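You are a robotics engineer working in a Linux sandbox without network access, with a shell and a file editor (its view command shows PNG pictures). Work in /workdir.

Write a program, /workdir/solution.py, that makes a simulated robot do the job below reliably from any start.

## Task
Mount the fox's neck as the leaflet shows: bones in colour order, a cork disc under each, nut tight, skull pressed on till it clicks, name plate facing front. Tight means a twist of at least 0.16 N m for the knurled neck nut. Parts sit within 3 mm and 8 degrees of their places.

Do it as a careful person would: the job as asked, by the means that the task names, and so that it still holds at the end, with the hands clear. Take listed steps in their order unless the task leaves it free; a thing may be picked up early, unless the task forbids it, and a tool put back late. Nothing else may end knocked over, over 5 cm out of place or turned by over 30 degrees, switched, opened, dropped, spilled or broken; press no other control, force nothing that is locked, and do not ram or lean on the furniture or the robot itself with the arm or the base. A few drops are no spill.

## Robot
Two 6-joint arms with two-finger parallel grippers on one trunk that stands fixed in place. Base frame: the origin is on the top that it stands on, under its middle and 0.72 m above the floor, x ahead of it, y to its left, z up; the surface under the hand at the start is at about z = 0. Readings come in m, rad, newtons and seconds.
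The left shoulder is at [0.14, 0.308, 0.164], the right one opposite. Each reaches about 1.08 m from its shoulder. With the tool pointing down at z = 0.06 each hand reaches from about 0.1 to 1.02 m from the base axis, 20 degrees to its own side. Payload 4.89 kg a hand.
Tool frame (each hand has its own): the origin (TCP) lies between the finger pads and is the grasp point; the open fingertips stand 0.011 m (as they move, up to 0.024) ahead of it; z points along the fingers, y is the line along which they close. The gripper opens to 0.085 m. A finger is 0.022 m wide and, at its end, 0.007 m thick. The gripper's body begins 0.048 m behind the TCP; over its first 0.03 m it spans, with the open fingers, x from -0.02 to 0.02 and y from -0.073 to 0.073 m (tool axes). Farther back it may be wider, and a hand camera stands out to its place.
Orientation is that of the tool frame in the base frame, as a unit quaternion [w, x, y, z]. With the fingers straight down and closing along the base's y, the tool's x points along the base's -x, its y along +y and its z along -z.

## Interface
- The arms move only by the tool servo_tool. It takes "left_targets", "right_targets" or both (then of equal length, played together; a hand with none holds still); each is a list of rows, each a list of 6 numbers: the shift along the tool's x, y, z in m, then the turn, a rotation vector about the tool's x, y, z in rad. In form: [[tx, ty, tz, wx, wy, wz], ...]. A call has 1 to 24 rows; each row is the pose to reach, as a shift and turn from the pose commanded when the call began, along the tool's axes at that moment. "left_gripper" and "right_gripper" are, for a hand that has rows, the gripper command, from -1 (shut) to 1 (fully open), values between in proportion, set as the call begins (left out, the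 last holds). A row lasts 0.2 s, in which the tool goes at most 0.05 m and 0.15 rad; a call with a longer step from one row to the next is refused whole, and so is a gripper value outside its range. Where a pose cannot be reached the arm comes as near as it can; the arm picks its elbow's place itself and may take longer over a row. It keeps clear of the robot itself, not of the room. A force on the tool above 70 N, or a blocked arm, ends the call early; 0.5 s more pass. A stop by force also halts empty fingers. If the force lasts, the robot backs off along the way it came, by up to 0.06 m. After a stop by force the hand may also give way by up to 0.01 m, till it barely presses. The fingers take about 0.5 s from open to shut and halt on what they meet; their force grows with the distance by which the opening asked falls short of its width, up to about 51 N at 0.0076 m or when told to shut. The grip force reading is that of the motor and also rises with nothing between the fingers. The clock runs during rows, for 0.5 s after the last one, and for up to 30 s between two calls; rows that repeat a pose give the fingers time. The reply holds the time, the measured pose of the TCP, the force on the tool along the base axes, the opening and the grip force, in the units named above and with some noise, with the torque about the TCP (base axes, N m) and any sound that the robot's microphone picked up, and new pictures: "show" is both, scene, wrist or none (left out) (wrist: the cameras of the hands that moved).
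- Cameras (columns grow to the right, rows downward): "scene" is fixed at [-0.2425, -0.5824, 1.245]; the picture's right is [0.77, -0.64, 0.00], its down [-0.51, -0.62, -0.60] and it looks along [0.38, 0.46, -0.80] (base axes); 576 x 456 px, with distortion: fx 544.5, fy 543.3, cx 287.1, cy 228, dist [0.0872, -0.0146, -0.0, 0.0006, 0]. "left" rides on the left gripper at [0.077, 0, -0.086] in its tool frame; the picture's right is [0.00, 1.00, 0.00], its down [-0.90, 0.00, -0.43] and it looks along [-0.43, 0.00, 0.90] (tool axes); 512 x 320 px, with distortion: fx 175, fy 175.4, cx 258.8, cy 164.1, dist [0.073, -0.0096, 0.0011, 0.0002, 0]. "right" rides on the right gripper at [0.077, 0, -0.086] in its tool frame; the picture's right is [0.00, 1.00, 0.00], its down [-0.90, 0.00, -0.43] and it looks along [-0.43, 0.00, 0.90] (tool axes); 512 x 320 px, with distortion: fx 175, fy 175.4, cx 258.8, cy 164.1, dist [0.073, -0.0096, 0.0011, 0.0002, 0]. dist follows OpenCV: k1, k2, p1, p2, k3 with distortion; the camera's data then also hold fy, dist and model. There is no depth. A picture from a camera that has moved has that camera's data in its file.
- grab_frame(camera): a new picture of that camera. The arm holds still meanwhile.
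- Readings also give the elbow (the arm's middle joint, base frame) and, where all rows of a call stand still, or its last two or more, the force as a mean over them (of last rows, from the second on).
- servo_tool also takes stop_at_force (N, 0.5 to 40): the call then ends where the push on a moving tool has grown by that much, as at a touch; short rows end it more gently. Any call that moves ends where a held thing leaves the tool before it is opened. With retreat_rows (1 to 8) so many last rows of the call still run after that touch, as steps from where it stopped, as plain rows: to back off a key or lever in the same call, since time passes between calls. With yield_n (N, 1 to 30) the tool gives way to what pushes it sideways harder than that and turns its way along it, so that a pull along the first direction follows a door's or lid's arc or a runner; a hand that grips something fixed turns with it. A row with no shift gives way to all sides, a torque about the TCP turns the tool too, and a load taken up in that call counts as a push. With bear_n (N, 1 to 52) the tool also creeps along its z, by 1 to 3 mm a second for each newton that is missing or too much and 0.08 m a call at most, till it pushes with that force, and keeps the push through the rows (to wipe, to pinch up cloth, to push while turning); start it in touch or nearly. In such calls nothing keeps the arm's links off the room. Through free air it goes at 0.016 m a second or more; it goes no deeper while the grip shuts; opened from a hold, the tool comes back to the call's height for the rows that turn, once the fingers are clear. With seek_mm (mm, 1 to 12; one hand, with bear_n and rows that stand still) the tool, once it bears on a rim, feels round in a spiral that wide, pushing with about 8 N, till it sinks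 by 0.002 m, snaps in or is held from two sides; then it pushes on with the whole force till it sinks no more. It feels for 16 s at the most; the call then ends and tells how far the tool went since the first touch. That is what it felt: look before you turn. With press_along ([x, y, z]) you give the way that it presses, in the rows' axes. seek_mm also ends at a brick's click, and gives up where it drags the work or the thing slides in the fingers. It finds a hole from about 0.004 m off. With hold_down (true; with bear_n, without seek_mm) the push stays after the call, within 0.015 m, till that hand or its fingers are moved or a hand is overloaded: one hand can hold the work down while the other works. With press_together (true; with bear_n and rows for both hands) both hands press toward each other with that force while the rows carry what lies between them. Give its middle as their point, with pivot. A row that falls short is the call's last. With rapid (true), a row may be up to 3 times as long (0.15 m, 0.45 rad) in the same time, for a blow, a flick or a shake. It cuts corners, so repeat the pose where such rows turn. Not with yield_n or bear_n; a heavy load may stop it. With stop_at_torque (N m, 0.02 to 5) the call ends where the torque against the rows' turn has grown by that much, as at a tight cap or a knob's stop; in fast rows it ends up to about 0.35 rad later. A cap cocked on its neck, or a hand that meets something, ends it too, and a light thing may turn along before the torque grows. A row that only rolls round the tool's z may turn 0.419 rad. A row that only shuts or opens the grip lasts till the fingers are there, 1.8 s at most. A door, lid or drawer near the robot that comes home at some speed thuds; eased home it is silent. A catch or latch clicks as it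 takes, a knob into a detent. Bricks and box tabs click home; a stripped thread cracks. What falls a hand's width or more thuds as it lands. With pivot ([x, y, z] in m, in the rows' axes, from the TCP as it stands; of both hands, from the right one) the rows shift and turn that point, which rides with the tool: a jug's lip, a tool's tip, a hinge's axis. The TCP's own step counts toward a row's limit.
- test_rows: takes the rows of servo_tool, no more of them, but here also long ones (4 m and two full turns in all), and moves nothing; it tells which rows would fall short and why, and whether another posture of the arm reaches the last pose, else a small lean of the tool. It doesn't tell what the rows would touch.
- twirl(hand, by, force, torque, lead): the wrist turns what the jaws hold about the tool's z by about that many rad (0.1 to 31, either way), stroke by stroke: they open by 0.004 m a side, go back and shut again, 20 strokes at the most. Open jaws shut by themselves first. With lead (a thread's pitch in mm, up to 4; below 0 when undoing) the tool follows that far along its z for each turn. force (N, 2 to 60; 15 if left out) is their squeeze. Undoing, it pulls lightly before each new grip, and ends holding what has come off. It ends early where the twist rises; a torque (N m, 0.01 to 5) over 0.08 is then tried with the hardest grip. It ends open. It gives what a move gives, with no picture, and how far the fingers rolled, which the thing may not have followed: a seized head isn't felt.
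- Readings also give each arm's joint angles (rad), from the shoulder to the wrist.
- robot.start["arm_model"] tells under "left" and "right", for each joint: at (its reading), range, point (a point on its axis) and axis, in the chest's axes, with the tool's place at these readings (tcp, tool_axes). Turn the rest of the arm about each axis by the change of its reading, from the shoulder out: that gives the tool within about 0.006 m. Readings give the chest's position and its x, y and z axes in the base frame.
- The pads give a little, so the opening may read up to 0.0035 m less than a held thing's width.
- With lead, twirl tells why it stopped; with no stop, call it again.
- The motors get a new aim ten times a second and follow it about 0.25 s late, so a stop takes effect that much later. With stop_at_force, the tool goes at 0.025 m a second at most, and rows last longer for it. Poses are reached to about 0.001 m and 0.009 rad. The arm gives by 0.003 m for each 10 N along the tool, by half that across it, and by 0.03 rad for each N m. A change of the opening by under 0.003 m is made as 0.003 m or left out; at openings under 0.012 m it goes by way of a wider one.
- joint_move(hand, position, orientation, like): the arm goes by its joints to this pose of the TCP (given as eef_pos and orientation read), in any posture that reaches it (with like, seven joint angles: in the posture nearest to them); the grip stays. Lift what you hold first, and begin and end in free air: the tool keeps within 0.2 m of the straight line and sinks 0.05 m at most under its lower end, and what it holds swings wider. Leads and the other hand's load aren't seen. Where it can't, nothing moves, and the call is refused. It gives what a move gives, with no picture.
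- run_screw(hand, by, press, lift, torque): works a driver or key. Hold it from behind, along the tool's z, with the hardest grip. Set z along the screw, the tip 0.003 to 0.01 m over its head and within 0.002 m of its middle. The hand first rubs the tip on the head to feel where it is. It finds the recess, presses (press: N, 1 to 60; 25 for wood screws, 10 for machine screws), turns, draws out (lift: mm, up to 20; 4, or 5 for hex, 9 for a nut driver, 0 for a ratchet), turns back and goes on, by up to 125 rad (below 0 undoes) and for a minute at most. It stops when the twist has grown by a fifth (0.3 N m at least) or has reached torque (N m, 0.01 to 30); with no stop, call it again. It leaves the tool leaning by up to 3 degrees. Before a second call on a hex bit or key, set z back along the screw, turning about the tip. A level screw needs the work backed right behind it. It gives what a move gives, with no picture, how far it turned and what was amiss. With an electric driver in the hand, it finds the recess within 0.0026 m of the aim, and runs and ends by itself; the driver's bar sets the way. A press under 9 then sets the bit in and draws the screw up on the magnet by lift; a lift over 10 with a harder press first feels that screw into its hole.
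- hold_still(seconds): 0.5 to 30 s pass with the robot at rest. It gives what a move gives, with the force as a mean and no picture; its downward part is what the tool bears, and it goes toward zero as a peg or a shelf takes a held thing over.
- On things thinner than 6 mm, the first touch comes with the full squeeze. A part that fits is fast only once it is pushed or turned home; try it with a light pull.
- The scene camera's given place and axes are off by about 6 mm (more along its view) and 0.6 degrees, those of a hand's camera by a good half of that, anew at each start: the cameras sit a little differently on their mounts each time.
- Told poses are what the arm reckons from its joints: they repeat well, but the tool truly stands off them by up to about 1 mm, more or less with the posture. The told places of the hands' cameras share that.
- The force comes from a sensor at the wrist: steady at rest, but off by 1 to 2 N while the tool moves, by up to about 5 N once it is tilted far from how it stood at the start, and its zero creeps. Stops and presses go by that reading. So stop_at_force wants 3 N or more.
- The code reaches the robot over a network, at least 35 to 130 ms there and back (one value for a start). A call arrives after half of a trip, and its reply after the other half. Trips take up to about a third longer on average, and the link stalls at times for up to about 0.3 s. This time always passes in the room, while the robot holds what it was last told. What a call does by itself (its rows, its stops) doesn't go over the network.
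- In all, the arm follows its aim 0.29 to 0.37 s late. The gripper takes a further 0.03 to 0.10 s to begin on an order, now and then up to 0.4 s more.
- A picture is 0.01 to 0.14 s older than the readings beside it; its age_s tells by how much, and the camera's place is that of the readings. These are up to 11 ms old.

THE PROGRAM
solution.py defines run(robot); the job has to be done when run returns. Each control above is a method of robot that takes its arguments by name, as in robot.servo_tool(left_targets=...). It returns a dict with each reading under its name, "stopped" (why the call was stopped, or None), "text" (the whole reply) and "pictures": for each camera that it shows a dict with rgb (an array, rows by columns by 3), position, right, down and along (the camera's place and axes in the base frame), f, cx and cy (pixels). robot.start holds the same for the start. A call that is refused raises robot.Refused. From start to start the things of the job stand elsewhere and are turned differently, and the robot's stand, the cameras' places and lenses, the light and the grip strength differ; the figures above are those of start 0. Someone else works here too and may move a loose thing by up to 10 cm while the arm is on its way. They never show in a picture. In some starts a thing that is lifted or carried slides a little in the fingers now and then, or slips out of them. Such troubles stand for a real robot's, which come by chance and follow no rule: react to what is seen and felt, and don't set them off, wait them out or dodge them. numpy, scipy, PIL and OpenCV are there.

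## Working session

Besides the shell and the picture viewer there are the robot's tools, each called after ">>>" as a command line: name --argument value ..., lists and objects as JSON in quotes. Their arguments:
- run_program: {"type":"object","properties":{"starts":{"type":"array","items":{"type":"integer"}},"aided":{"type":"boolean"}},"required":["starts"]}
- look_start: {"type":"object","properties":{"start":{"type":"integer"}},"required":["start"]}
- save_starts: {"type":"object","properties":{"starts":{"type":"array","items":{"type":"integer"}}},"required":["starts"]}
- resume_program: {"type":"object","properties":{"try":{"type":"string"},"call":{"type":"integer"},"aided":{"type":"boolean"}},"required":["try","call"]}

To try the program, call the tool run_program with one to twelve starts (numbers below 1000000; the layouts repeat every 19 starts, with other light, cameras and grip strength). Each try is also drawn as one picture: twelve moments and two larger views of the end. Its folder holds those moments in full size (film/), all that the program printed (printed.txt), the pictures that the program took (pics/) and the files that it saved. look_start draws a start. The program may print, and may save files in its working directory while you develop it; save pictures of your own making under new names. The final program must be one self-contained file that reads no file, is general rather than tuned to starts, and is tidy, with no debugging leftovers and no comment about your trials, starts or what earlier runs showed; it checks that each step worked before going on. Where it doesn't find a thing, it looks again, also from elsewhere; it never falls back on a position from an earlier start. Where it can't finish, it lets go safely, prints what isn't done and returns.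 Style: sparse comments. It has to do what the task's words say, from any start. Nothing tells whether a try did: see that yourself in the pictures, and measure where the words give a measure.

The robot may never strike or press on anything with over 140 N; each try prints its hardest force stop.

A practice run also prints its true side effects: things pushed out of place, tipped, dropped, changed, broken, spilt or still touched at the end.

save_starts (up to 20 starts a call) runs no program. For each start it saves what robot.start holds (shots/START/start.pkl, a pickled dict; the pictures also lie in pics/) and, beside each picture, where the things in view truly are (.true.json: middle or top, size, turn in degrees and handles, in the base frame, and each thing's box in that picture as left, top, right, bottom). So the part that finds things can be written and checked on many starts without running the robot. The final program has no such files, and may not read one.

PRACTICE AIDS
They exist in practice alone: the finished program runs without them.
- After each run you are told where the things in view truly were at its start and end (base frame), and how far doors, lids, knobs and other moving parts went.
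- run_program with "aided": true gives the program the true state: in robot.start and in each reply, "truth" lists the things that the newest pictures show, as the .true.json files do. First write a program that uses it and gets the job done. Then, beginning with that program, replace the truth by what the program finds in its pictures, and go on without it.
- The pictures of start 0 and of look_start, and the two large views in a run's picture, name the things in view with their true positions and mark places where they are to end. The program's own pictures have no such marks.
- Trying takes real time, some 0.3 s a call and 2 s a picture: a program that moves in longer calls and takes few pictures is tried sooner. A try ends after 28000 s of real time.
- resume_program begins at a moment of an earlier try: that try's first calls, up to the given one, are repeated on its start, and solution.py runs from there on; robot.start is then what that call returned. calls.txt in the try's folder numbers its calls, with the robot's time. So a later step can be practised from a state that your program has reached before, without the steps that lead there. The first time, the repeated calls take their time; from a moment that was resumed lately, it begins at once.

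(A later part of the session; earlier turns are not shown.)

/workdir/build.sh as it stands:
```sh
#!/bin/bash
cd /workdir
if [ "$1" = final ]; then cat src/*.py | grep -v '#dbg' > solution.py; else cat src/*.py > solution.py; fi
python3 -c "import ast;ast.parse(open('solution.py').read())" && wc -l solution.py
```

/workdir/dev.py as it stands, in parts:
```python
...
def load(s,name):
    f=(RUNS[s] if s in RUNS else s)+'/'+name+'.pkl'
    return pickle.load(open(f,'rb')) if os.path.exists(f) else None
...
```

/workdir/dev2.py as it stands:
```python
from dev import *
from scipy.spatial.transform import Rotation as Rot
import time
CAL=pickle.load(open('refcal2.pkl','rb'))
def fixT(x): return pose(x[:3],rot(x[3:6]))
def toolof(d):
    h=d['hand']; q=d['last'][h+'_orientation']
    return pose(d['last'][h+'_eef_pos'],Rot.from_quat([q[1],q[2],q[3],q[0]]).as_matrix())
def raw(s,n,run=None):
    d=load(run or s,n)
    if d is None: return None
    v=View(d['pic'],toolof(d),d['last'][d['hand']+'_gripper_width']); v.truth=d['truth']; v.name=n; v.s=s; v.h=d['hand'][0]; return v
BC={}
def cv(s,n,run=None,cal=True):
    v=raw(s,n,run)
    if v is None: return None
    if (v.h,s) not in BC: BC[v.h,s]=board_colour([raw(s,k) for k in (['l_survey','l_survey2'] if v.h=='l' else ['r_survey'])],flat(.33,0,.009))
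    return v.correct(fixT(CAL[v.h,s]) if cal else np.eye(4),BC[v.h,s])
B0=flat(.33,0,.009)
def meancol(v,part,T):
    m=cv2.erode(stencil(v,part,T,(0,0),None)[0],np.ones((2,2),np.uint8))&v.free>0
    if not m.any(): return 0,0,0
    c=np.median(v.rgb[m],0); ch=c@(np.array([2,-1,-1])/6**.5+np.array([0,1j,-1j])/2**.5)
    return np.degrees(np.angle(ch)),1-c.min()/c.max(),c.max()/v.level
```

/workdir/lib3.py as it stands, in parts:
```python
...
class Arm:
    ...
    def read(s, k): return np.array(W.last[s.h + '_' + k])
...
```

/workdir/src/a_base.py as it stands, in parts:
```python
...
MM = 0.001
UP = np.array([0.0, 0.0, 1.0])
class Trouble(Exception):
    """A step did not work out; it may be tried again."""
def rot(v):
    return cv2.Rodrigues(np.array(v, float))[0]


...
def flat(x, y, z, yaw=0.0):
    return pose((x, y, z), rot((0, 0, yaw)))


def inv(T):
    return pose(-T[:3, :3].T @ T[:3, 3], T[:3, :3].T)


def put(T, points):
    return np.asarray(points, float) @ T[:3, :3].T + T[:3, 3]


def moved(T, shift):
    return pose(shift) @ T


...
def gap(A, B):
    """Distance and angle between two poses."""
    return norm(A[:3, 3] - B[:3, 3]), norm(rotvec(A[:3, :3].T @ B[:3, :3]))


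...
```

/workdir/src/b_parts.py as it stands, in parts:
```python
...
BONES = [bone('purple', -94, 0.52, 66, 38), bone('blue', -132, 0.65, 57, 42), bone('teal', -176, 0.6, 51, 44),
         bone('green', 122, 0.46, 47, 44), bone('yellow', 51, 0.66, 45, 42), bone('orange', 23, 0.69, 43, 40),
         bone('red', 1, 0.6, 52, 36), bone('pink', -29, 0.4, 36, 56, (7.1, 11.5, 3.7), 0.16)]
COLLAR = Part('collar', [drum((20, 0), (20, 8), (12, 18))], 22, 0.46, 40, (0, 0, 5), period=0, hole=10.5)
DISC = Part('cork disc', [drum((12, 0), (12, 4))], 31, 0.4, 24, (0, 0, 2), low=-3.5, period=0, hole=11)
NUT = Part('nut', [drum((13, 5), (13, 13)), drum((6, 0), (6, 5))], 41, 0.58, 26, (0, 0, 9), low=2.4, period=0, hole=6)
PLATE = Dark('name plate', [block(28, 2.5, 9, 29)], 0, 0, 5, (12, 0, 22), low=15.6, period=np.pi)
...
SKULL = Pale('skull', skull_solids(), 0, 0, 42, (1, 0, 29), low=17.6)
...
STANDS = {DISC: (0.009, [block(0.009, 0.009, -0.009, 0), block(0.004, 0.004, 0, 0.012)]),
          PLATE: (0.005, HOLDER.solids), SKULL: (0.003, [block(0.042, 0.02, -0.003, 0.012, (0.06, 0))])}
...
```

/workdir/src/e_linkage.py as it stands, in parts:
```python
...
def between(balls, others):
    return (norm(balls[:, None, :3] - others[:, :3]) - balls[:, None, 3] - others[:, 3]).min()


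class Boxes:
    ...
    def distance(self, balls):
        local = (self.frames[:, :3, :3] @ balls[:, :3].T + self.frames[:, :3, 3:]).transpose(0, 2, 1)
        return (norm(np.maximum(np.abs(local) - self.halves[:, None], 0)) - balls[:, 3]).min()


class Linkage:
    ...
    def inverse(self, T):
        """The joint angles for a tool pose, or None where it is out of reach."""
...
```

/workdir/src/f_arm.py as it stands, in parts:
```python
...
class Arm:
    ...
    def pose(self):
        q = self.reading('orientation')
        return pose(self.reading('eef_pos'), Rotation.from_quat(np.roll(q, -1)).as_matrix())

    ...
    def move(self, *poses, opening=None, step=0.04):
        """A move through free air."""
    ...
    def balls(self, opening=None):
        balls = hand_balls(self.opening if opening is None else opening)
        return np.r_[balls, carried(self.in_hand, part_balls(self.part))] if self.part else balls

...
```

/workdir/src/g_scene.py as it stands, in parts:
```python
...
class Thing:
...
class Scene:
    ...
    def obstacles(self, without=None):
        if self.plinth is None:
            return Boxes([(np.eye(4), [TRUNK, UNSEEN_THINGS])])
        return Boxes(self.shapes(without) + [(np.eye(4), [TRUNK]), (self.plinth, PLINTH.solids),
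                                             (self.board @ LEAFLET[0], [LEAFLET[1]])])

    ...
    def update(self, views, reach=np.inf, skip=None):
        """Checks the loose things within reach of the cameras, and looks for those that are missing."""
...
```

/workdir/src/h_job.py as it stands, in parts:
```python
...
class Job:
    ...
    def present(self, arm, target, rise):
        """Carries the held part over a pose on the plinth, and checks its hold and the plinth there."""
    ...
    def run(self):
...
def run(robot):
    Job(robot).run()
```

```bash
cd /workdir && cat src/h_job.py
```

```text
# The job.

TILT = 0.87  # The lean at which the hand and its camera pass beside the rod.
HOVER = 0.06
# Camera places (x, y, z, tilt) from which an arm looks the table over; y is toward its own side.
LOOKOUTS = [(0.39, 0.25, 0.39, 0.3), (0.39, 0.08, 0.44, 0.3), (0.24, 0.12, 0.42, 0.15), (0.47, 0.36, 0.42, 0.5)]


def grasp_on(part, turn, tilt, lowest=-np.inf):
    """The tool's pose in a part's frame. With no turn, the wrist is toward the part's -x."""
    R = hand_axes(np.pi + turn, tilt)
    finger_end = np.array([-0.011 if tilt else 0, 0, fingertip(part.width)])
    return pose(np.r_[part.grip[:2], max(part.low, lowest)] - R @ finger_end, R)


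def opening_for(part):
    return part.width + (0.014 if part.width > 0.02 and part is not SKULL else 0.026)


class Job:
    def __init__(self, robot):
        self.robot, self.reply = robot, robot.start
        self.scene = Scene()
        self.arms = self.left, self.right = Arm(self, 'left'), Arm(self, 'right')

    def rod_yaw(self, arm):
        """The hand's yaw for work at the rod, in the plinth's frame."""
        return 1.0 if arm is self.left else np.pi / 2

    def park(self, arm):
        x, y, yaw = (0.33, 0.55, 0.6) if arm is self.left else (0.33, -0.3, 1.2)
        goal = pose((x, y, 0.3), hand_axes(yaw, TILT))
        if gap(arm.pose, goal)[0] > 0.02:
            arm.travel(goal)

    def survey(self, arm, lookouts):
        views = []
        for x, y, z, tilt in lookouts:
            arm.travel(camera_at((x, y if arm is self.left else -y, z), 0, tilt), OPEN)
            views.append(arm.look())
        return views

    def prepare(self):
        """Finds the board, the plinth and the parts, and calibrates both cameras."""
        for arm in self.arms:
            arm.move(moved(arm.aim, UP * max(0.33 - arm.aim[2, 3], 0)), opening=OPEN)
        views = {self.left: [], self.right: []}
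        for lookouts in (LOOKOUTS[1::-1], LOOKOUTS[2:]):
            views[self.right] += self.survey(self.right, lookouts)
            views[self.left] += self.survey(self.left, lookouts)
            if self.find_furniture(views):
                break
            self.park(self.left)
        else:
            raise Trouble('the board and the plinth were not found')
        every = views[self.left] + views[self.right]
        self.scene.find_stands(every)
        self.scene.update(every)
        for arm in (self.right, self.left):
            self.park(self.left if arm is self.right else self.right)
            self.sight_rod(arm, views[arm])

    def find_furniture(self, views):
        every = views[self.left] + views[self.right]
        board = self.scene.board = find_board(every)
        if board is None:
            return False
        for arm in self.arms:
            arm.board_colour = board_colour(views[arm], board)
            arm.mount = calibrate(views[arm], [], rough_mount(views[arm]), None)[0]
            for view in views[arm]:
                arm.corrected(view)
        found = locate(every, PLINTH, BOARD_TOP + PLINTH_HEIGHT, board, BOARD_HALF, 3)
        note('board', board[:3, 3] * 1e3, 'plinth', [(round(float(s), 2), T[:2, 3] * 1e3) for s, T in found])  #dbg
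        if found and found[0][0] > SURE - 0.1:
            self.scene.plinth = slot_in_front(every, found[0][1])
        return self.scene.plinth is not None

    def sight_rod(self, arm, far_views):
        """Measures the rod from close by, in the posture in which the arm works at it."""
        rod = self.scene.plinth @ flat(*ROD_FOOT, self.rod_yaw(arm))
        views = []
        for place in [(0.085, 0.06, 0.277), (0.085, -0.06, 0.277), (0.06, 0, 0.31)]:
            arm.travel(rod @ camera_at(place, 0, TILT), OPEN)
            views.append(arm.look())
        arm.mount, arm.plinth, share = calibrate(far_views, views, arm.mount, self.scene.plinth)
        note('calibrated', arm.side, arm.mount * 1e3, put(arm.plinth, ROD_FOOT) * 1e3, '%.2f' % share)  #dbg
        if share < 0.4:
            raise Trouble('the rod could not be measured')
        self.scene.plinth = arm.plinth

    def whereabouts(self, part):
        """A loose part of this kind; if none is known, it is looked for from several places."""
        for lookouts in (None, LOOKOUTS[:2], LOOKOUTS[2:]):
            for arm in self.arms[::-1] if part in BONES + [NUT] else self.arms:
                if lookouts:
                    self.park(self.left if arm is self.right else self.right)
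                    views = self.survey(arm, lookouts)
                    self.scene.find_stands(views)
                    self.scene.update(views)
                things = [t for t in self.scene.loose if t.part is part]
                if things:
                    return max(things, key=lambda t: t.T[2, 3] * 100 + t.T[0, 3] + 0.3 * t.T[1, 3])
        raise Trouble(f'the {part.name} was not found')

    def grasp_pose(self, thing, turn, tilt):
        on_stand = self.scene.stand_under(thing.part, thing.T)
        return thing.T @ grasp_on(thing.part, turn, tilt, -np.inf if on_stand else 0.6 * MM)

    def choose_grasp(self, arm, thing, turns, tilts):
        """The first of the roomiest grasps, as turn and tilt, or None if there is none."""
        room, best = arm.measurer(thing), (0.0015, None)
        narrow, wide = hand_balls(opening_for(thing.part)), hand_balls(OPEN)
        for tilt, turn in itertools.product(tilts, turns):
            grasp = self.grasp_pose(thing, turn, tilt)
            least = min(room(arm.linkage.inverse(moved(grasp, UP * rise)), balls) - need for rise, balls, need
                        in [(0, narrow, 0), (0.015, narrow, 0), (0.035, narrow, 0), (HOVER, wide, 0.01)])
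            if min(least, 0.007) > best[0] + 0.001:
                best = min(least, 0.007), (turn, tilt)
        return best[1]

    def turns_for(self, arm, thing, either_way=False):
        if thing.part.period:
            return [0, np.pi] if either_way else [0]
        liked = 0.6 if arm is self.left else 0.0
        return [liked + np.radians(d) - np.pi - yaw_of(thing.T) for d in sorted(range(-165, 181, 15), key=abs)]

    def take(self, arm, thing, turn, tilt):
        """Looks at a thing from above and picks it up; returns False if it is not as was thought."""
        part, expected = thing.part, thing.T
        self.park(self.left if arm is self.right else self.right)
        hover = moved(self.grasp_pose(thing, turn, tilt), UP * HOVER)
        arm.travel(hover, OPEN)
        view = arm.look()
        self.scene.update([view], 0.15)
        if thing not in self.scene.loose or gap(thing.T, expected)[0] > 0.012:
            return False
        if part in (SKULL, PLATE):
            self.second_look(arm, thing, view)
        note('take', part.name, thing.T[:3, 3] * 1e3, np.degrees(rotvec(thing.T[:3, :3])), 'turn %.2f tilt %.2f' % (turn, tilt))  #dbg
        if self.choose_grasp(arm, thing, [turn], [tilt]) is None:
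            return False
        grasp = self.grasp_pose(thing, turn, tilt)
        arm.move(moved(grasp, UP * 0.05), moved(grasp, UP * 0.035), opening=opening_for(part))
        arm.feel(-UP * 0.027, 4)
        arm.feel(UP * (grasp[2, 3] - arm.aim[2, 3]), 4, 0.002)
        if arm.pose[2, 3] > grasp[2, 3] + 0.003:
            self.withdraw(arm)
            raise Trouble(f'the fingers met something on the way to the {part.name}')
        arm.grip(part.width - (0.006 if tilt else 0.01))
        if not arm.has_part() or abs(arm.reading('gripper_width') - part.width + MM) > 0.004:
            arm.grip(opening_for(part))
            self.withdraw(arm)
            raise Trouble(f'the {part.name} did not sit in the fingers as it should')
        self.scene.loose.remove(thing)
        arm.part, arm.in_hand = part, inv(arm.pose) @ thing.T
        arm.in_hand[1, 3] -= put(arm.in_hand, part.grip)[1]
        if not part.period:
            arm.in_hand = arm.in_hand @ flat(0, 0, 0, turn)
        arm.move(moved(arm.aim, UP * 0.015), moved(arm.aim, UP * HOVER), step=0.01)
        return True

    def second_look(self, arm, thing, view):
        """Measures a tall thing from two sides."""
        room, views = arm.measurer(), [view]
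        places = [moved(arm.aim, arm.aim[:3, 1] * side + UP * 0.01) for side in (0.05, -0.05, 0.03, -0.03)]
        for place in places:
            if room(arm.linkage.inverse(place), arm.balls()) > 0.01:
                arm.travel(place)
                views.append(arm.look())
                break
        spread = [0.003, 0.003, 0.002, 0.1, 0.1, 0.1] if thing.part is SKULL else [0.003, 0.003, 0, 0, 0, 0.03]
        thing.T, score = refine(views, thing.part, thing.T, spread, (6, 4, 3, 2, 1.5))
        note('second look %.2f' % score)  #dbg

    def withdraw(self, arm):
        """Backs the open fingers away from what is between them."""
        arm.move(arm.aim @ pose((0, 0, -0.02)), arm.aim @ pose((0, 0, -0.06)), step=0.02)

    def pick(self, arm, part, tilt):
        """Gets a part into the hand, held as it must be for mounting."""
        for _ in range(6):
            thing = self.whereabouts(part)
            self.park(self.left if arm is self.right else self.right)
            grasp = self.choose_grasp(arm, thing, self.turns_for(arm, thing), [tilt])
            if grasp is None:
                self.lay_ready(thing, arm, tilt)
            elif self.take(arm, thing, *grasp):
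                return
        raise Trouble(f'the {part.name} could not be picked up')

    def lay_ready(self, thing, user, user_tilt):
        """Moves a thing to a free place where the arm that mounts it can take hold of it."""
        for arm in self.arms if thing.T[1, 3] > 0 else self.arms[::-1]:
            grasp = self.choose_grasp(arm, thing, self.turns_for(arm, thing, True), [0, 0.45, TILT])
            if grasp:
                if self.take(arm, thing, *grasp):
                    self.put_down(arm, user, user_tilt)
                return
        raise Trouble(f'the {thing.part.name} lies where no hand gets at it')

    def put_down(self, arm, user, user_tilt):
        """Lays the held part on a free place of the board, turned as it will be mounted."""
        part, room = arm.part, arm.measurer()
        places = grid(self.scene.board, BOARD_HALF - 0.05, 0.02, BOARD_TOP).reshape(-1, 3)
        boxes, wanted = self.scene.obstacles(), yaw_of(self.scene.plinth @ self.scene.seat(part))
        for place in sorted(places, key=lambda p: norm(p - arm.part_pose[:3, 3])):
            thing = Thing(part, flat(*place, wanted if part.period else yaw_of(arm.part_pose)))
            goal = thing.T @ inv(arm.in_hand)
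            if (boxes.distance(carried(thing.T, part_balls(part))) > 0.025
                    and min(room(arm.linkage.inverse(moved(goal, UP * rise)), hand_balls(opening_for(part)))
                            for rise in (0.003, HOVER)) > 0.006
                    and self.choose_grasp(user, thing, self.turns_for(user, thing), [user_tilt])):
                break
        else:
            raise Trouble(f'there is no free place for the {part.name}')
        note('put down', part.name, place * 1e3)  #dbg
        arm.travel(moved(goal, UP * HOVER))
        arm.move(moved(goal, UP * 0.03))
        if not arm.feel(-UP * 0.022, 4):
            arm.feel(-UP * 0.014, 3.5, 0.0015)
        self.scene.loose.append(Thing(part, flat(*arm.part_pose[:2, 3], BOARD_TOP, yaw_of(arm.part_pose))))
        self.release(arm)

    def release(self, arm):
        part, arm.part = arm.part, None
        arm.grip(opening_for(part))
        self.withdraw(arm)

    def present(self, arm, target, rise):
        """Carries the held part over a pose on the plinth, and checks its hold and the plinth there."""
        arm.travel(moved(arm.plinth @ target, UP * rise) @ inv(arm.in_hand))
        view = arm.look()
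        shape = WHOLE_PLATE if arm.part is PLATE else arm.part
        spread = [0.003, 0.0007, 0.002, 0.02, 0.05, 0.04 * bool(shape.period)]
        T, score = refine([view], shape, arm.part_pose, spread, (6, 4, 2.5, 1.5, 1.5))
        D = inv(arm.part_pose) @ T  #dbg
        note('in hand', shape.name, (put(D, shape.grip) - shape.grip) * 1e3, np.degrees(rotvec(D[:3, :3])), '%.2f' % score)  #dbg
        if score < 0.45:
            raise Trouble(f'the {shape.name} has shifted in the fingers')
        arm.in_hand = inv(arm.pose) @ T
        return view

    def find_hole(self, arm, target):
        """Lowers the held part until the rod's tip is in its hole; returns its pose there."""
        probes = [(0, 0)] + [r * np.array([np.cos(a), np.sin(a)]) for r, count in ((0.0015, 6), (0.003, 12))
                             for a in np.arange(count) * 2 * np.pi / count]
        for offset in probes:
            over = moved(target, [*offset, 0.004])
            arm.move(moved(arm.aim, UP * max(over[2, 3] - arm.part_pose[2, 3], 0)), over @ inv(arm.in_hand), step=0.01)
            arm.settle(over)
            unloaded = arm.force
            if not arm.feel(-UP * 0.012, 3.5, 0.0012) or arm.part_pose[2, 3] < target[2, 3] - 0.004:
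                return unloaded
        raise Trouble(f'the {arm.part.name} did not go onto the rod')

    def slide_down(self, arm, height, unloaded):
        """Guides the held part down the rod to a height, giving way to the rod's side push."""
        stalls = 0
        while arm.part_pose[2, 3] > height + 0.0012:
            left = arm.part_pose[2, 3] - height
            on_taper = arm.part_pose[2, 3] > arm.plinth[2, 3] + SQUARE_LENGTH - 0.006
            way, step = (min(left - 0.006, 0.03 if on_taper else 0.06), 0.002 if on_taper else 0.005)
            if way < 0.004:
                way, step = left, 0.0015
            if arm.feel(-UP * way, 4.5 + 1.5 * stalls, step):
                if arm.part_pose[2, 3] < height + 0.004:
                    return
                stalls += 1
                if stalls > 8:
                    raise Trouble(f'the {arm.part.name} sticks on the rod')
            push = (arm.force - unloaded) * [1, 1, 0]
            if norm(push) > 1.2:
                arm.aim, before = moved(arm.aim, push / norm(push) * min(0.0002 * norm(push), 0.001)), arm.aim
                goal, arm.aim = arm.aim, before
                arm.follow([goal])

    def thread(self, arm, part):
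        """Mounts the collar, a disc or a bone."""
        self.pick(arm, part, TILT)
        seat = self.scene.seat(part)
        tip = flat(*ROD_FOOT[:2], ROD_LENGTH, self.rod_yaw(arm) - np.pi)
        self.present(arm, tip, 0.03)
        unloaded = self.find_hole(arm, arm.plinth @ tip)
        self.slide_down(arm, (arm.plinth @ seat)[2, 3] + (0.0045 if part is DISC else -0.0005), unloaded)
        note('seated', part.name, (arm.part_pose - arm.plinth @ seat)[:3, 3] * 1e3)  #dbg
        self.scene.mounted.append(Thing(part, seat))
        self.release(arm)

    def set_plate(self, arm):
        self.pick(arm, PLATE, 0)
        seat = self.scene.seat(PLATE)
        self.present(arm, seat, 0.03)
        over = moved(arm.plinth @ seat, UP * 0.013)
        arm.move(over @ inv(arm.in_hand), step=0.01)
        arm.settle(over)
        for radius in (0.002, 0.004, None):
            arm.feel(UP * (over[2, 3] - 0.016 - arm.part_pose[2, 3]), 4, 0.0015)
            if arm.part_pose[2, 3] < over[2, 3] - 0.0105:
                break
            if radius is None:
                raise Trouble('the name plate did not go into its slot')
            arm.seek(8, radius)
        note('seated plate', (arm.part_pose - arm.plinth @ seat)[:3, 3] * 1e3)  #dbg
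        self.scene.mounted.append(Thing(PLATE, seat))
        self.release(arm)

    def screw_nut(self, arm):
        self.pick(arm, NUT, 0)
        seat, tip = self.scene.seat(NUT), flat(*ROD_FOOT[:2], ROD_LENGTH, np.pi)
        self.present(arm, tip, 0.03)
        over = moved(arm.plinth @ tip, UP * 0.004)
        arm.move(over @ inv(arm.in_hand), step=0.01)
        arm.settle(over)
        for radius in (0.002, 0.004, None):
            arm.feel(-UP * 0.025, 4, 0.0015)
            if arm.part_pose[2, 3] < over[2, 3] - 0.012:
                break
            if radius is None:
                raise Trouble('the nut did not go onto the rod')
            arm.seek(8, radius)
        arm.part = None
        for _ in range(5):
            self.reply = self.robot.twirl(hand=arm.side, by=4 * np.pi, force=15, torque=0.22, lead=1.0)
            arm.aim = arm.pose
            note('twirl', arm.part_pose[:3, 3] * 1e3, self.reply['text'].split('\n')[-5:])  #dbg
            if self.reply['stopped']:
                break
        self.scene.mounted.append(Thing(NUT, seat))
        arm.grip(opening_for(NUT))
        self.withdraw(arm)

    def press_skull(self, arm):
        self.pick(arm, SKULL, 0)
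        seat, tip = self.scene.seat(SKULL), flat(*ROD_FOOT[:2], ROD_LENGTH, np.pi / 2)
        self.present(arm, tip, 0.035)
        over = moved(arm.plinth @ tip, UP * 0.006)
        arm.move(over @ inv(arm.in_hand), step=0.01)
        arm.settle(over)
        for radius in (0.003, 0.005, None):
            arm.feel(-UP * 0.02, 4, 0.0015)
            if arm.part_pose[2, 3] < over[2, 3] - 0.011:
                break
            if radius is None:
                raise Trouble('the skull did not go onto the rod')
            arm.seek(8, radius)
        for _ in range(8):
            arm.follow([moved(arm.aim, -UP * 0.003)])
            if 'snap' in self.reply['text'] or arm.force[2] > 50:
                break
        self.scene.mounted.append(Thing(SKULL, seat))
        self.release(arm)

    def mount(self, part):
        if part is PLATE:
            self.set_plate(self.left)
        elif part is NUT:
            self.screw_nut(self.right)
        elif part is SKULL:
            self.press_skull(self.left)
        else:
            self.thread(self.right if part in BONES else self.left, part)

    def recover(self):
        for arm in self.arms:
            if arm.part:
                arm.move(moved(arm.aim, UP * 0.03))
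                self.put_down(arm, arm, TILT if arm.part in BONES + [COLLAR, DISC] else 0)

    def run(self):
        self.prepare()
        for number, part in enumerate(STEPS):
            for attempt in range(4):
                try:
                    note('STEP', number, part.name)  #dbg
                    self.mount(part)
                    break
                except Trouble as trouble:
                    print(f'{part.name}: {trouble}')
                    note('TROUBLE', trouble)  #dbg
                    self.recover()
            else:
                print('Not done:', ', '.join(p.name for p in STEPS[number:]))
                break
        for arm in self.arms:
            self.park(arm)


def run(robot):
    Job(robot).run()
```

```bash
cd /workdir && python3 - <<'E'
import re
p='src/h_job.py'
s=open(p).read()
s=s.replace("""        self.present(arm, seat, 0.03)
        over = moved(arm.plinth @ seat, UP * 0.013)
        arm.move(over @ inv(arm.in_hand), step=0.01)""","""        self.present(arm, moved(seat, (-0.03, 0, 0)), 0.031)
        over = moved(arm.plinth @ seat, UP * 0.013)
        arm.move(moved(over, UP * 0.015) @ inv(arm.in_hand), over @ inv(arm.in_hand), step=0.01)""")
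s=s.replace("""        if score < 0.45:
            raise Trouble(f'the {shape.name} has shifted in the fingers')""","""        if score < 0.3:
            raise Trouble(f'the {shape.name} has shifted in the fingers')""")
open(p,'w').write(s)
E
./build.sh; ls runs | tail -5
```

```text
1398 solution.py
012_start2
012_start4
012_start6
012_start7
012_start9
```

>>> run_program --starts '[1]'

```text
start 1: the program crashed; ended at 47 s after 11 calls; force stops 0; side effects: none; picture: runs/013_start1/film.png
truly, at the start (base frame, m): slate plinth middle [0.29, 0.11, 0.126], turned -90.0 degrees; wooden collar middle [0.454, 0.299, 0.018], turned -108.0 degrees; cork disc middle [0.22, 0.275, 0.02], turned -90.0 degrees; purple neck bone middle [0.367, -0.401, 0.018], turned -90.0 degrees; cork disc middle [0.22, 0.335, 0.02], turned -90.0 degrees; blue neck bone middle [0.291, -0.308, 0.018], turned -90.0 degrees; teal neck bone middle [0.443, -0.305, 0.018], turned -90.0 degrees; cork disc middle [0.28, 0.275, 0.02], turned -90.0 degrees; green neck bone middle [0.215, -0.303, 0.018], turned -90.0 degrees; cork disc middle [0.28, 0.335, 0.02], turned -90.0 degrees; yellow neck bone middle [0.367, -0.302, 0.018], turned -90.0 degrees; orange neck bone middle [0.215, -0.389, 0.018], turned -90.0 degrees; cork disc middle [0.34, 0.275, 0.02], turned -90.0 degrees; cork disc middle [0.34, 0.335, 0.02], turned -90.0 degrees; pink neck bone middle [0.291, -0.386, 0.018], turned -90.0 degrees; fox name plate middle [0.192, 0.11, 0.029], turned -90.0 degrees
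truly, at the end (base frame, m): slate plinth middle [0.29, 0.11, 0.126], turned -90.0 degrees; wooden collar middle [0.454, 0.299, 0.018], turned -108.0 degrees; cork disc middle [0.22, 0.275, 0.02], turned -90.0 degrees; purple neck bone middle [0.367, -0.401, 0.018], turned -90.0 degrees; cork disc middle [0.22, 0.335, 0.02], turned -90.0 degrees; blue neck bone middle [0.291, -0.308, 0.018], turned -90.0 degrees; cork disc middle [0.22, 0.395, 0.02], turned -90.0 degrees; teal neck bone middle [0.443, -0.305, 0.018], turned -90.0 degrees; cork disc middle [0.28, 0.275, 0.02], turned -90.0 degrees; green neck bone middle [0.215, -0.303, 0.018], turned -90.0 degrees; cork disc middle [0.28, 0.335, 0.02], turned -90.0 degrees; yellow neck bone middle [0.367, -0.302, 0.018], turned -90.0 degrees; cork disc middle [0.28, 0.395, 0.02], turned -90.0 degrees; orange neck bone middle [0.215, -0.389, 0.018], turned -90.0 degrees; cork disc middle [0.34, 0.275, 0.02], turned -90.0 degrees; red neck bone middle [0.215, -0.206, 0.018], turned -90.0 degrees
Traceback (most recent call last):
  File "solution.py", line 1398, in run
    Job(robot).run()
    ~~~~~~~~~~~~~~^^
  File "solution.py", line 1379, in run
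    self.prepare()
    ~~~~~~~~~~~~^^
  File "solution.py", line 1069, in prepare
    self.sight_rod(arm, views[arm])
    ~~~~~~~~~~~~~~^^^^^^^^^^^^^^^^^
  File "solution.py", line 1092, in sight_rod
    arm.travel(rod @ camera_at(place, 0, TILT), OPEN)
    ~~~~~~~~~~^^^^^^^^^^^^^^^^^^^^^^^^^^^^^^^^^^^^^^^
  File "solution.py", line 883, in travel
    raise Trouble(f'the {self.side} arm has no room at its goal')
<run_path>.Trouble: the right arm has no room at its goal
```

```bash
cd /workdir && cat runs/013_start1/log.txt; cat dev.py | head -50; cat t.py | head -80
```

```text
   1.2 l 2 T [494.8 587.2 330. ] e [-0.2 -0.3  0. ] F [ 0.9  0.5 -0.2] w 85.2
   2.5 r 3 T [472.9  40.4 330.1] e [-0.1  0.   0.1] F [ 0.   0.  -0.2] w 85.2
   4.7 r 7 T [437.3 -79.8 335.6] e [0.1 0.2 0.2] F [-0.6  0.6  0.8] w 85.2
   view v001
   7.2 r 8 T [ 436.7 -249.6  285. ] e [-0.5  0.4 -0.4] F [0.  0.8 0.9] w 85.2
   view v002
  11.7 l 18 T [437.2  80.2 335.3] e [ 0.   0.2 -0.1] F [ 2.   0.4 -1.1] w 85.2
   view v003
  14.2 l 8 T [437.  249.9 285.6] e [-0.2 -0.1  0.2] F [ 1.5  0.1 -1.1] w 85.2
   view v004
board [330.  -2.   9.] plinth [(0.73, array([291.7, 110. ])), (0.0, array([ 415.6, -329.5]))]
stand skull [0.9, 0.33, 0.32, 0.3, 0.3, 0.29, 0.28, 0.27, 0.27, 0.26]
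stand name plate [1.04, 0.38, 0.33, 0.31, 0.28, 0.26, 0.24, 0.23, 0.23, 0.15]
stand cork disc [0.94, 0.94, 0.94, 0.93, 0.93, 0.9, 0.88, 0.87, 0.51, 0.46]
found collar [455.7 299.6   9. ] 0 0.83
found purple bone [ 366.5 -378.5    9. ] -93 0.78
found blue bone [ 290.8 -290.     9. ] -92 0.80
found teal bone [ 443.2 -290.9    9. ] -91 0.84
found green bone [ 215.2 -289.5    9. ] -92 0.87
found yellow bone [ 365.5 -291.5    9. ] -91 0.85
found orange bone [ 214.9 -376.6    9. ] -91 0.91
found red bone [ 215.1 -189.6    9. ] -91 0.88
found pink bone [ 290.  -377.2    9. ] -91 0.94
found nut [458.4 -14.6   9. ] 0 0.79
  47.4 l 12 T [329.9 549.9 300. ] e [-0.1 -0.1  0. ] F [ 3.5  1.4 -1.7] w 85.2
import glob,pickle,os
def source(): return ''.join(open(f).read() for f in sorted(glob.glob('/workdir/src/*.py')))
exec(compile(source(),'src','exec'))
np.set_printoptions(precision=2,suppress=True,linewidth=200)
RUNS={s:f'/workdir/runs/012_start{s}' for s in (0,2,4,6,7,9,14)}; RUNS[8]='/workdir/runs/011_start8'
def load(s,name):
    f=(RUNS[s] if s in RUNS else s)+'/'+name+'.pkl'
    return pickle.load(open(f,'rb')) if os.path.exists(f) else None
def u8(im): return np.clip(im*255,0,255).astype(np.uint8)
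def tile(name,ims,cols):
    ims=[np.dstack([i]*3) if i.ndim==2 else i for i in ims]
    ims=[u8(i) if i.dtype!=np.uint8 else i for i in ims]
    h=max(i.shape[0] for i in ims); w=max(i.shape[1] for i in ims)
    ims=[np.pad(i,((0,h-i.shape[0]),(0,w-i.shape[1]),(0,0))) for i in ims]
    while len(ims)%cols: ims.append(np.zeros_like(ims[0]))
    cv2.imwrite('/workdir/v/'+name+'.png',np.vstack([np.hstack(ims[i:i+cols]) for i in range(0,len(ims),cols)])[:,:,::-1])
def zoom(img,centre,half,sc,pts=(),label='',gain=1):
    hx,hy=(half,half) if np.isscalar(half) else half
    M=np.array([[sc,0,(hx-centre[0])*sc],[0,sc,(hy-centre[1])*sc]],float)
    im=u8(cv2.warpAffine(img,M,(int(2*hx*sc),int(2*hy*sc)),flags=cv2.INTER_CUBIC)*gain)
    if im.ndim==2: im=np.dstack([im]*3)
    im=np.ascontiguousarray(im)
    for k,p in enumerate(pts):
        for q in np.array(p).reshape(-1,2)@M[:,:2].T+M[:,2]:
            if abs(q).max()<1e4: cv2.circle(im,(int(q[0]*16),int(q[1]*16)),12,[(0,255,255),(255,255,0),(255,0,255),(255,255,255)][k%4],-1,cv2.LINE_AA,4)
    cv2.putText(im,label,(3,12),0,0.42,(255,255,0),1)
    return im
from dev2 import *
import types
note=lambda *a:print('  ',*a)
import dev; dev.note=note
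for s in RUNS:
    st=pickle.load(open(f'shots/{s}/start.pkl','rb')); J=Job(types.SimpleNamespace(start=st))
    V={J.left:[raw(s,n) for n in ['l_survey','l_survey2']],J.right:[raw(s,n) for n in ['r_survey']]}
    J.find_furniture(V); ev=V[J.left]+V[J.right]
    if s not in (0,7): dev.note=lambda *a:print('  ',*a) if a[0]=='stand' and 'plate' in a[1] else 0
    J.scene.find_stands(ev); J.scene.update(ev); dev.note=note
    print(s,'missing',[p.name for p in set(STEPS) if J.scene.missing(p)])
    for arm,(x,y,yaw) in ((J.left,(0.33,0.55,0.6)),(J.right,(0.33,-0.3,1.2))):
        q=np.zeros(7); q[arm.linkage.real]=arm.linkage.inverse(pose((x,y,.3),hand_axes(yaw,TILT))); st[arm.side+'_joint angles']=q
    out=[]
    for t in J.scene.loose:
        arm=J.right if t.part in BONES+[NUT] else J.left
        g=J.choose_grasp(arm,t,J.turns_for(arm,t),[TILT if t.part in BONES+[DISC,COLLAR] else 0])
        out.append('%s:%s'%(t.part.name[:5],'%.1f'%wrap(yaw_of(t.T)+np.pi+g[0]) if g else 'NO(%d)'%np.degrees(yaw_of(t.T))))
    print('  ',*out)
    pl=[t for t in J.scene.loose if t.part is PLATE][0]
    for names in (['l_plate1'],['l_plate1','l_plate0'],['l_plate2']):
        T,sc=refine([J.left.corrected(raw(s,n)) for n in names],PLATE,pl.T,[0.003,0.003,0,0,0,0.03],(6,4,3,2,1.5)); print('    plate',T[:2,3]*1e3,'%.1f %.2f'%(np.degrees(yaw_of(T)),sc),end='')
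    for n in ('l_slot0','l_plate_over'):
        v=J.left.corrected(raw(s,n)); T0=v.tool@inv(raw(s,'l_plate_grip').tool)@flat(.192,.11,.014,np.pi/2)
        T,sc=refine([v],WHOLE_PLATE,T0,[0.003,0.0007,0.002,0.02,0.05,0.04],(6,4,2.5,1.5,1.5)); D=inv(T0)@T; print('  hand',D[:3,3]*1e3,np.degrees(rotvec(D[:3,:3])),'%.2f'%sc,end='')
    print()
```

```bash
cd /workdir && cat dev2.py; ls shots | tr '\n' ' '; ls shots/1 shots/1/*; python3 -c "
import json,glob
d=json.load(open(glob.glob('shots/1/pics/*scene*.true.json')[0]))
print(type(d)); print(json.dumps(d)[:1500])"; ls *.py
```

```text
from dev import *
from scipy.spatial.transform import Rotation as Rot
import time
CAL=pickle.load(open('refcal2.pkl','rb'))
def fixT(x): return pose(x[:3],rot(x[3:6]))
def toolof(d):
    h=d['hand']; q=d['last'][h+'_orientation']
    return pose(d['last'][h+'_eef_pos'],Rot.from_quat([q[1],q[2],q[3],q[0]]).as_matrix())
def raw(s,n,run=None):
    d=load(run or s,n)
    if d is None: return None
    v=View(d['pic'],toolof(d),d['last'][d['hand']+'_gripper_width']); v.truth=d['truth']; v.name=n; v.s=s; v.h=d['hand'][0]; return v
BC={}
def cv(s,n,run=None,cal=True):
    v=raw(s,n,run)
    if v is None: return None
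    if (v.h,s) not in BC: BC[v.h,s]=board_colour([raw(s,k) for k in (['l_survey','l_survey2'] if v.h=='l' else ['r_survey'])],flat(.33,0,.009))
    return v.correct(fixT(CAL[v.h,s]) if cal else np.eye(4),BC[v.h,s])
B0=flat(.33,0,.009)
def meancol(v,part,T):
    m=cv2.erode(stencil(v,part,T,(0,0),None)[0],np.ones((2,2),np.uint8))&v.free>0
    if not m.any(): return 0,0,0
    c=np.median(v.rgb[m],0); ch=c@(np.array([2,-1,-1])/6**.5+np.array([0,1j,-1j])/2**.5)
    return np.degrees(np.angle(ch)),1-c.min()/c.max(),c.max()/v.level
0 1 10 11 12 13 14 15 16 17 18 2 3 4 5 6 7 8 9 shots/1/start.pkl

shots/1:
pics
start.pkl

shots/1/pics:
000_left.json
000_left.png
000_left.true.json
000_right.json
000_right.png
000_right.true.json
000_scene.json
000_scene.png
000_scene.true.json
<class 'dict'>
{"time_s": 0.0, "things": [{"name": "slate plinth", "centre": [0.29, 0.11, 0.126], "size": [0.2, 0.12, 0.233], "yaw": -90.0, "tilt": 0, "foot_top_z": [0.009, 0.242], "box": [224, 198, 301, 294]}, {"name": "wooden collar", "centre": [0.454, 0.299, 0.018], "size": [0.04, 0.038, 0.018], "yaw": -108.0, "tilt": 0, "foot_top_z": [0.009, 0.027], "box": [251, 181, 265, 194]}, {"name": "cork disc", "centre": [0.22, 0.275, 0.02], "size": [0.024, 0.024, 0.004], "yaw": -90.0, "tilt": 0, "foot_top_z": [0.018, 0.022], "box": [200, 234, 209, 242]}, {"name": "purple neck bone", "centre": [0.367, -0.401, 0.018], "size": [0.066, 0.038, 0.017], "yaw": -90.0, "tilt": 0, "foot_top_z": [0.009, 0.026], "box": [453, 345, 483, 368]}, {"name": "cork disc", "centre": [0.22, 0.335, 0.02], "size": [0.024, 0.024, 0.004], "yaw": -90.0, "tilt": 0, "foot_top_z": [0.018, 0.022], "box": [188, 223, 193, 230]}, {"name": "blue neck bone", "centre": [0.291, -0.308, 0.018], "size": [0.057, 0.042, 0.017], "yaw": -90.0, "tilt": 0,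 "foot_top_z": [0.009, 0.026], "box": [399, 343, 425, 365]}, {"name": "teal neck bone", "centre": [0.443, -0.305, 0.018], "size": [0.051, 0.044, 0.017], "yaw": -90.0, "tilt": 0, "foot_top_z": [0.009, 0.026], "box": [433, 302, 455, 315]}, {"name": "cork disc", "centre": [0.28, 0.275, 0.02], "size": [0.024, 0.024, 0.004], "yaw": -90.0, "tilt": 0, "foot_top_z": [0.018, 0.022], "box": [216, 222, 225, 229]}, {"name": "green neck bone", "centre": [0.215, -0.303, 0.018], "size": [0.047, 0.044, 0.01
body.py
crop.py
dev.py
dev2.py
fing.py
geo.py
geofit.py
kin.py
lib0.py
lib1.py
lib2.py
lib3.py
refcal.py
show.py
skullfit.py
solution.py
t.py
t2.py
```

```bash
cd /workdir && cat > layouts.py <<'E'
import json,glob
def layout(s):
    things={}
    for f in glob.glob(f'/workdir/shots/{s}/pics/*.true.json'):
        for t in json.load(open(f))['things']: things[t['name'],tuple(t['centre'])]=t
    return list(things.values())
if __name__=='__main__':
    for s in range(19):
        L=layout(s); print(s,len(L),'discs',sum(t['name']=='cork disc' for t in L),*['%s(%d,%d,%d)'%(t['name'].split()[0][:3]+t['name'].split()[-1][:2],t['centre'][0]*1e3,t['centre'][1]*1e3,t['yaw']) for t in L if t['name']!='cork disc'])
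    print([t for t in layout(0) if 'bone' not in t['name'] and 'disc' not in t['name']])
E
python3 layouts.py
```

```text
0 16 discs 7 slapl(290,110,-90) wooco(363,394,-58) purbo(367,-401,-90) blubo(291,-308,-90) teabo(443,-305,-90) grebo(215,-303,-90) yelbo(367,-302,-90) orabo(215,-389,-90) redbo(215,-206,-90)
1 16 discs 6 slapl(290,110,-90) wooco(454,299,-108) purbo(367,-401,-90) blubo(291,-308,-90) teabo(443,-305,-90) grebo(215,-303,-90) yelbo(367,-302,-90) orabo(215,-389,-90) pinbo(291,-386,-90) foxpl(192,110,-90)
2 16 discs 8 slapl(290,110,-90) wooco(433,396,-109) blubo(291,-308,-90) teabo(443,-305,-90) grebo(215,-303,-90) yelbo(367,-302,-90) orabo(215,-389,-90) redbo(215,-206,-90)
3 16 discs 8 slapl(290,110,-90) wooco(399,375,3) purbo(367,-401,-90) blubo(291,-308,-90) teabo(443,-305,-90) grebo(215,-303,-90) yelbo(380,-296,76) orabo(215,-389,-90)
4 16 discs 7 slapl(290,110,-90) wooco(366,412,-31) purbo(395,-391,12) blubo(291,-308,-90) teabo(443,-305,-90) grebo(215,-303,-90) yelbo(365,-279,14) orabo(215,-389,-90) redbo(215,-206,-90)
5 16 discs 7 slapl(290,110,-90) wooco(430,299,-73) purbo(372,-417,-76) blubo(291,-308,-90) teabo(443,-305,-90) grebo(215,-303,-90) yelbo(385,-305,86) orabo(215,-389,-90) redbo(215,-206,-90)
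6 16 discs 7 slapl(290,110,-90) wooco(415,84,4) purbo(367,-401,-90) blubo(310,-293,-93) teabo(443,-305,-90) grebo(215,-303,-90) yelbo(367,-302,-90) orabo(215,-389,-90) redbo(215,-206,-90)
7 16 discs 8 slapl(290,110,-90) wooco(393,328,103) purbo(367,-401,-90) blubo(291,-308,-90) teabo(443,-305,-90) grebo(215,-303,-90) yelbo(367,-302,-90) orabo(215,-389,-90)
8 16 discs 2 slapl(290,110,-90) wooco(425,326,5) purbo(367,-401,-90) blubo(291,-308,-90) teabo(443,-305,-90) grebo(215,-303,-90) yelbo(376,-292,135) orabo(215,-389,-90) redbo(215,-206,-90) pinbo(291,-386,-90) knunu(440,0,-90) vixsk(430,187,-90) foxle(595,250,-90) foxbo(330,0,-90)
9 16 discs 7 slapl(290,110,-90) wooco(395,298,-26) purbo(367,-401,-90) blubo(291,-308,-90) teabo(443,-305,-90) grebo(215,-303,-90) yelbo(367,-302,-90) orabo(215,-389,-90) redbo(215,-206,-90)
10 16 discs 7 slapl(290,110,-90) wooco(372,423,65) purbo(367,-401,-90) blubo(291,-308,-90) teabo(443,-305,-90) grebo(215,-303,-90) yelbo(367,-302,-90) orabo(215,-389,-90) redbo(215,-206,-90)
11 16 discs 8 slapl(290,110,-90) wooco(397,334,73) purbo(367,-401,-90) blubo(291,-308,-90) teabo(460,-314,-70) yelbo(357,-307,157) pinbo(291,-386,-90) knunu(440,0,-90)
12 16 discs 7 slapl(290,110,-90) wooco(413,412,-28) purbo(367,-401,-90) blubo(291,-308,-90) teabo(443,-305,-90) grebo(215,-303,-90) yelbo(367,-302,-90) orabo(215,-389,-90) redbo(215,-206,-90)
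13 16 discs 7 slapl(290,110,-90) wooco(333,400,-108) purbo(367,-401,-90) blubo(291,-308,-90) teabo(443,-305,-90) grebo(215,-303,-90) yelbo(373,-312,-10) orabo(215,-389,-90) redbo(215,-206,-90)
14 16 discs 6 slapl(290,110,-90) wooco(366,418,175) purbo(367,-401,-90) blubo(291,-308,-90) teabo(468,-294,53) grebo(215,-303,-90) yelbo(363,-298,107) orabo(215,-389,-90) redbo(215,-206,-90) pinbo(291,-386,-90)
15 16 discs 6 slapl(290,110,-90) wooco(424,323,-112) purbo(367,-401,-90) blubo(291,-308,-90) teabo(443,-305,-90) grebo(215,-303,-90) yelbo(370,-290,165) orabo(215,-389,-90) redbo(210,-182,-179) pinbo(291,-386,-90)
16 16 discs 7 slapl(290,110,-90) wooco(412,407,-119) purbo(367,-401,-90) blubo(291,-308,-90) teabo(443,-305,-90) grebo(215,-303,-90) yelbo(367,-302,-90) orabo(215,-389,-90) redbo(215,-206,-90)
17 16 discs 6 slapl(290,110,-90) wooco(406,292,-78) purbo(367,-401,-90) blubo(291,-308,-90) teabo(443,-305,-90) grebo(215,-303,-90) yelbo(356,-313,-57) redbo(215,-206,-90) pinbo(291,-386,-90) foxpl(192,110,-90)
18 16 discs 7 slapl(290,110,-90) wooco(406,305,-145) purbo(367,-401,-90) blubo(291,-308,-90) teabo(443,-305,-90) grebo(215,-303,-90) yelbo(367,-302,-90) orabo(215,-389,-90) redbo(222,-180,-164)
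[{'name': 'slate plinth', 'centre': [0.29, 0.11, 0.126], 'size': [0.2, 0.12, 0.233], 'yaw': -90.0, 'tilt': 0, 'foot_top_z': [0.009, 0.242], 'box': [-25, -13, 97, 68]}, {'name': 'wooden collar', 'centre': [0.363, 0.394, 0.018], 'size': [0.04, 0.038, 0.018], 'yaw': -58.0, 'tilt': 0, 'foot_top_z': [0.009, 0.027], 'box': [182, 68, 204, 90]}]
```

```bash
cd /workdir && cat > mock.py <<'E'
"""Kinematic dry run of the job (no vision, no contacts)."""
import dev,sys,pickle,time,types
from dev import *
from layouts import layout
DEF={'purple':(367,-401),'blue':(291,-308),'teal':(443,-305),'green':(215,-303),'yellow':(367,-302),'orange':(215,-389),'red':(215,-206),'pink':(291,-386)}
def world(s):
    L={t['name']:t for t in layout(s)}; out=[]
    def at(part,name,c,yaw,z):
        t=L.get(name); 
        if t: c=np.array(t['centre'][:2])*1e3; yaw=t['yaw']
        mid=(part.points.min(0)+part.points.max(0))/2*[1,0,0]
        return Thing(part,flat(c[0]*MM,c[1]*MM,z,np.radians(yaw))@pose(-mid))
    for b in BONES: n=b.name.split()[0]; out.append(at(b,n+' neck bone',DEF[n],-90,.009))
    out.append(at(COLLAR,'wooden collar',(400,350),0,.009)); out.append(at(NUT,'',(440,0),0,.009))
    out.append(at(SKULL,'',(430,187),-90,.012)); out.append(at(PLATE,'',(192,110),90,.014))
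    for x,y in [(220,275),(220,335),(220,395),(280,275),(280,335),(280,395),(340,275),(340,335)]: out.append(at(DISC,'',(x,y),0,.018))
    return out
class Robot:
    def __init__(s,n):
        s.start=pickle.load(open(f'shots/{n}/start.pkl','rb')); s.state={k:v for k,v in s.start.items() if k!='pictures'}; s.state.update(text='',stopped=None); s.calls=0
    def servo_tool(s,**o):
        arm=next(a for a in s.job.arms if a.side+'_targets' in o); rows=np.array(o[arm.side+'_targets']); prev=np.eye(4); s.calls+=1
        assert len(rows)<=24
        for r in rows:
            T=pose(r[:3],rot(r[3:])); d,t=gap(prev,T); prev=T
            assert d<=.05 and t<=.15,(d,t)
            s.state['time_s']+=max(.2,d/.025 if 'stop_at_force' in o else 0)
            q=arm.linkage.inverse(arm.aim@T)
            if q is None: print('   UNREACHABLE',arm.side,(arm.aim@T)[:3,3]); continue
            old=np.array(s.state[arm.side+'_joint angles'])[arm.linkage.real]
            if np.abs(q-old).max()>.45: print('   JUMP',arm.side,q-old)
            full=np.zeros(7); full[arm.linkage.real]=q; s.state[arm.side+'_joint angles']=full
        T=arm.aim@T; s.state['time_s']+=.6
        s.state[arm.side+'_eef_pos']=T[:3,3]; s.state[arm.side+'_orientation']=np.roll(Rotation.from_matrix(T[:3,:3]).as_quat(),1)
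        w=arm.opening
        if getattr(s,'near',None) is not None and w<s.near: w=s.near-.001
        s.state[arm.side+'_gripper_width']=w
        return dict(s.state)
    def twirl(s,**o): return dict(s.state,stopped='the twist rose',text='stopped: twist')
class Dry(Job):
    def find_furniture(self,views):
        self.scene.board=flat(.33,0,.009); self.scene.plinth=flat(.29,.11,.033); self.scene.loose=world(self.n)
        self.scene.stands=[Thing(t.part,t.T) for t in self.scene.loose if t.part in STANDS]; return True
    def take(self,arm,thing,*a):
        self.robot.near=thing.part.width; return Job.take(self,arm,thing,*a)
def dry(n,verbose=False):
    dev.note=(lambda *a:print('  ',*a)) if verbose else (lambda *a:print('  ',*a) if a[0] in('TROUBLE','put down') else 0)
    dev.trace=dev.trace if verbose else lambda *a:0
    Arm.look=lambda a:None; Scene.update=Scene.find_stands=lambda *a,**k:None
    dev.refine=lambda v,p,T,*a:(T,1.0); dev.calibrate=lambda v,c,m,p:(m,p,1.0)
    R=Robot(n); J=R.job=Dry(R); J.n=n; t0=time.time()
    try: J.run()
    finally: print(n,'time %.0f calls %d cpu %.0f'%(R.state['time_s'],R.calls,time.time()-t0),'mounted',len(J.scene.mounted))
    return J
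if __name__=='__main__':
    for n in sys.argv[1:]:
        if n!='v': dry(int(n),'v' in sys.argv)
E
cat > t3.py <<'E'
from mock import *
def why(arm,goal,balls=None,without=None):
    L=arm.linkage; q=L.inverse(goal)
    if q is None: print('unreachable'); return
    other=next(a for a in arm.cell.arms if a is not arm); ob=np.concatenate(other.linkage.balls(other.joints,other.balls()))
    boxes=arm.cell.scene.obstacles(without); links=L.balls(q,arm.balls() if balls is None else balls)
    print('q',q,'boxes',[round(boxes.distance(l)*1e3,1) for l in links[1:]],'other %.0f'%(1e3*between(np.concatenate(links[1:]),ob)),'hand-fore %.0f'%(1e3*between(links[5],links[2])),'wrist-upper %.0f'%(1e3*between(np.concatenate(links[4:]),np.concatenate(links[:2]))), 'low',[round((l[:,2]-l[:,3]).min()*1e3) for l in links[2:]])
    b=links[5]; d=[boxes.distance(b[i:i+1]) for i in range(len(b))]; i=np.argmin(d); print('   ball',b[i]*1e3,'local',put(inv(goal),b[i,:3])*1e3)
old=Arm.travel
def travel(self,goal,opening=None):
    try: return old(self,goal,opening)
    except Trouble as e:
        print(e,goal[:3,3]); why(self,goal); raise
Arm.travel=travel
if __name__=='__main__':
  for n in sys.argv[1:]:
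    if n!='v': dry(int(n),'v' in sys.argv)
E
python3 t3.py 1 2>&1 | tail -12
```

```text
               ~~~^^^^^^^^^^^^^^^^^^^^^^^^
  File "/workdir/mock.py", line 52, in dry
    try: J.run()
         ~~~~~^^
  File "src", line 1379, in run
  File "src", line 1069, in prepare
  File "src", line 1092, in sight_rod
  File "/workdir/t3.py", line 11, in travel
    try: return old(self,goal,opening)
                ~~~^^^^^^^^^^^^^^^^^^^
  File "src", line 883, in travel
dev.Trouble: the right arm has no room at its goal
```

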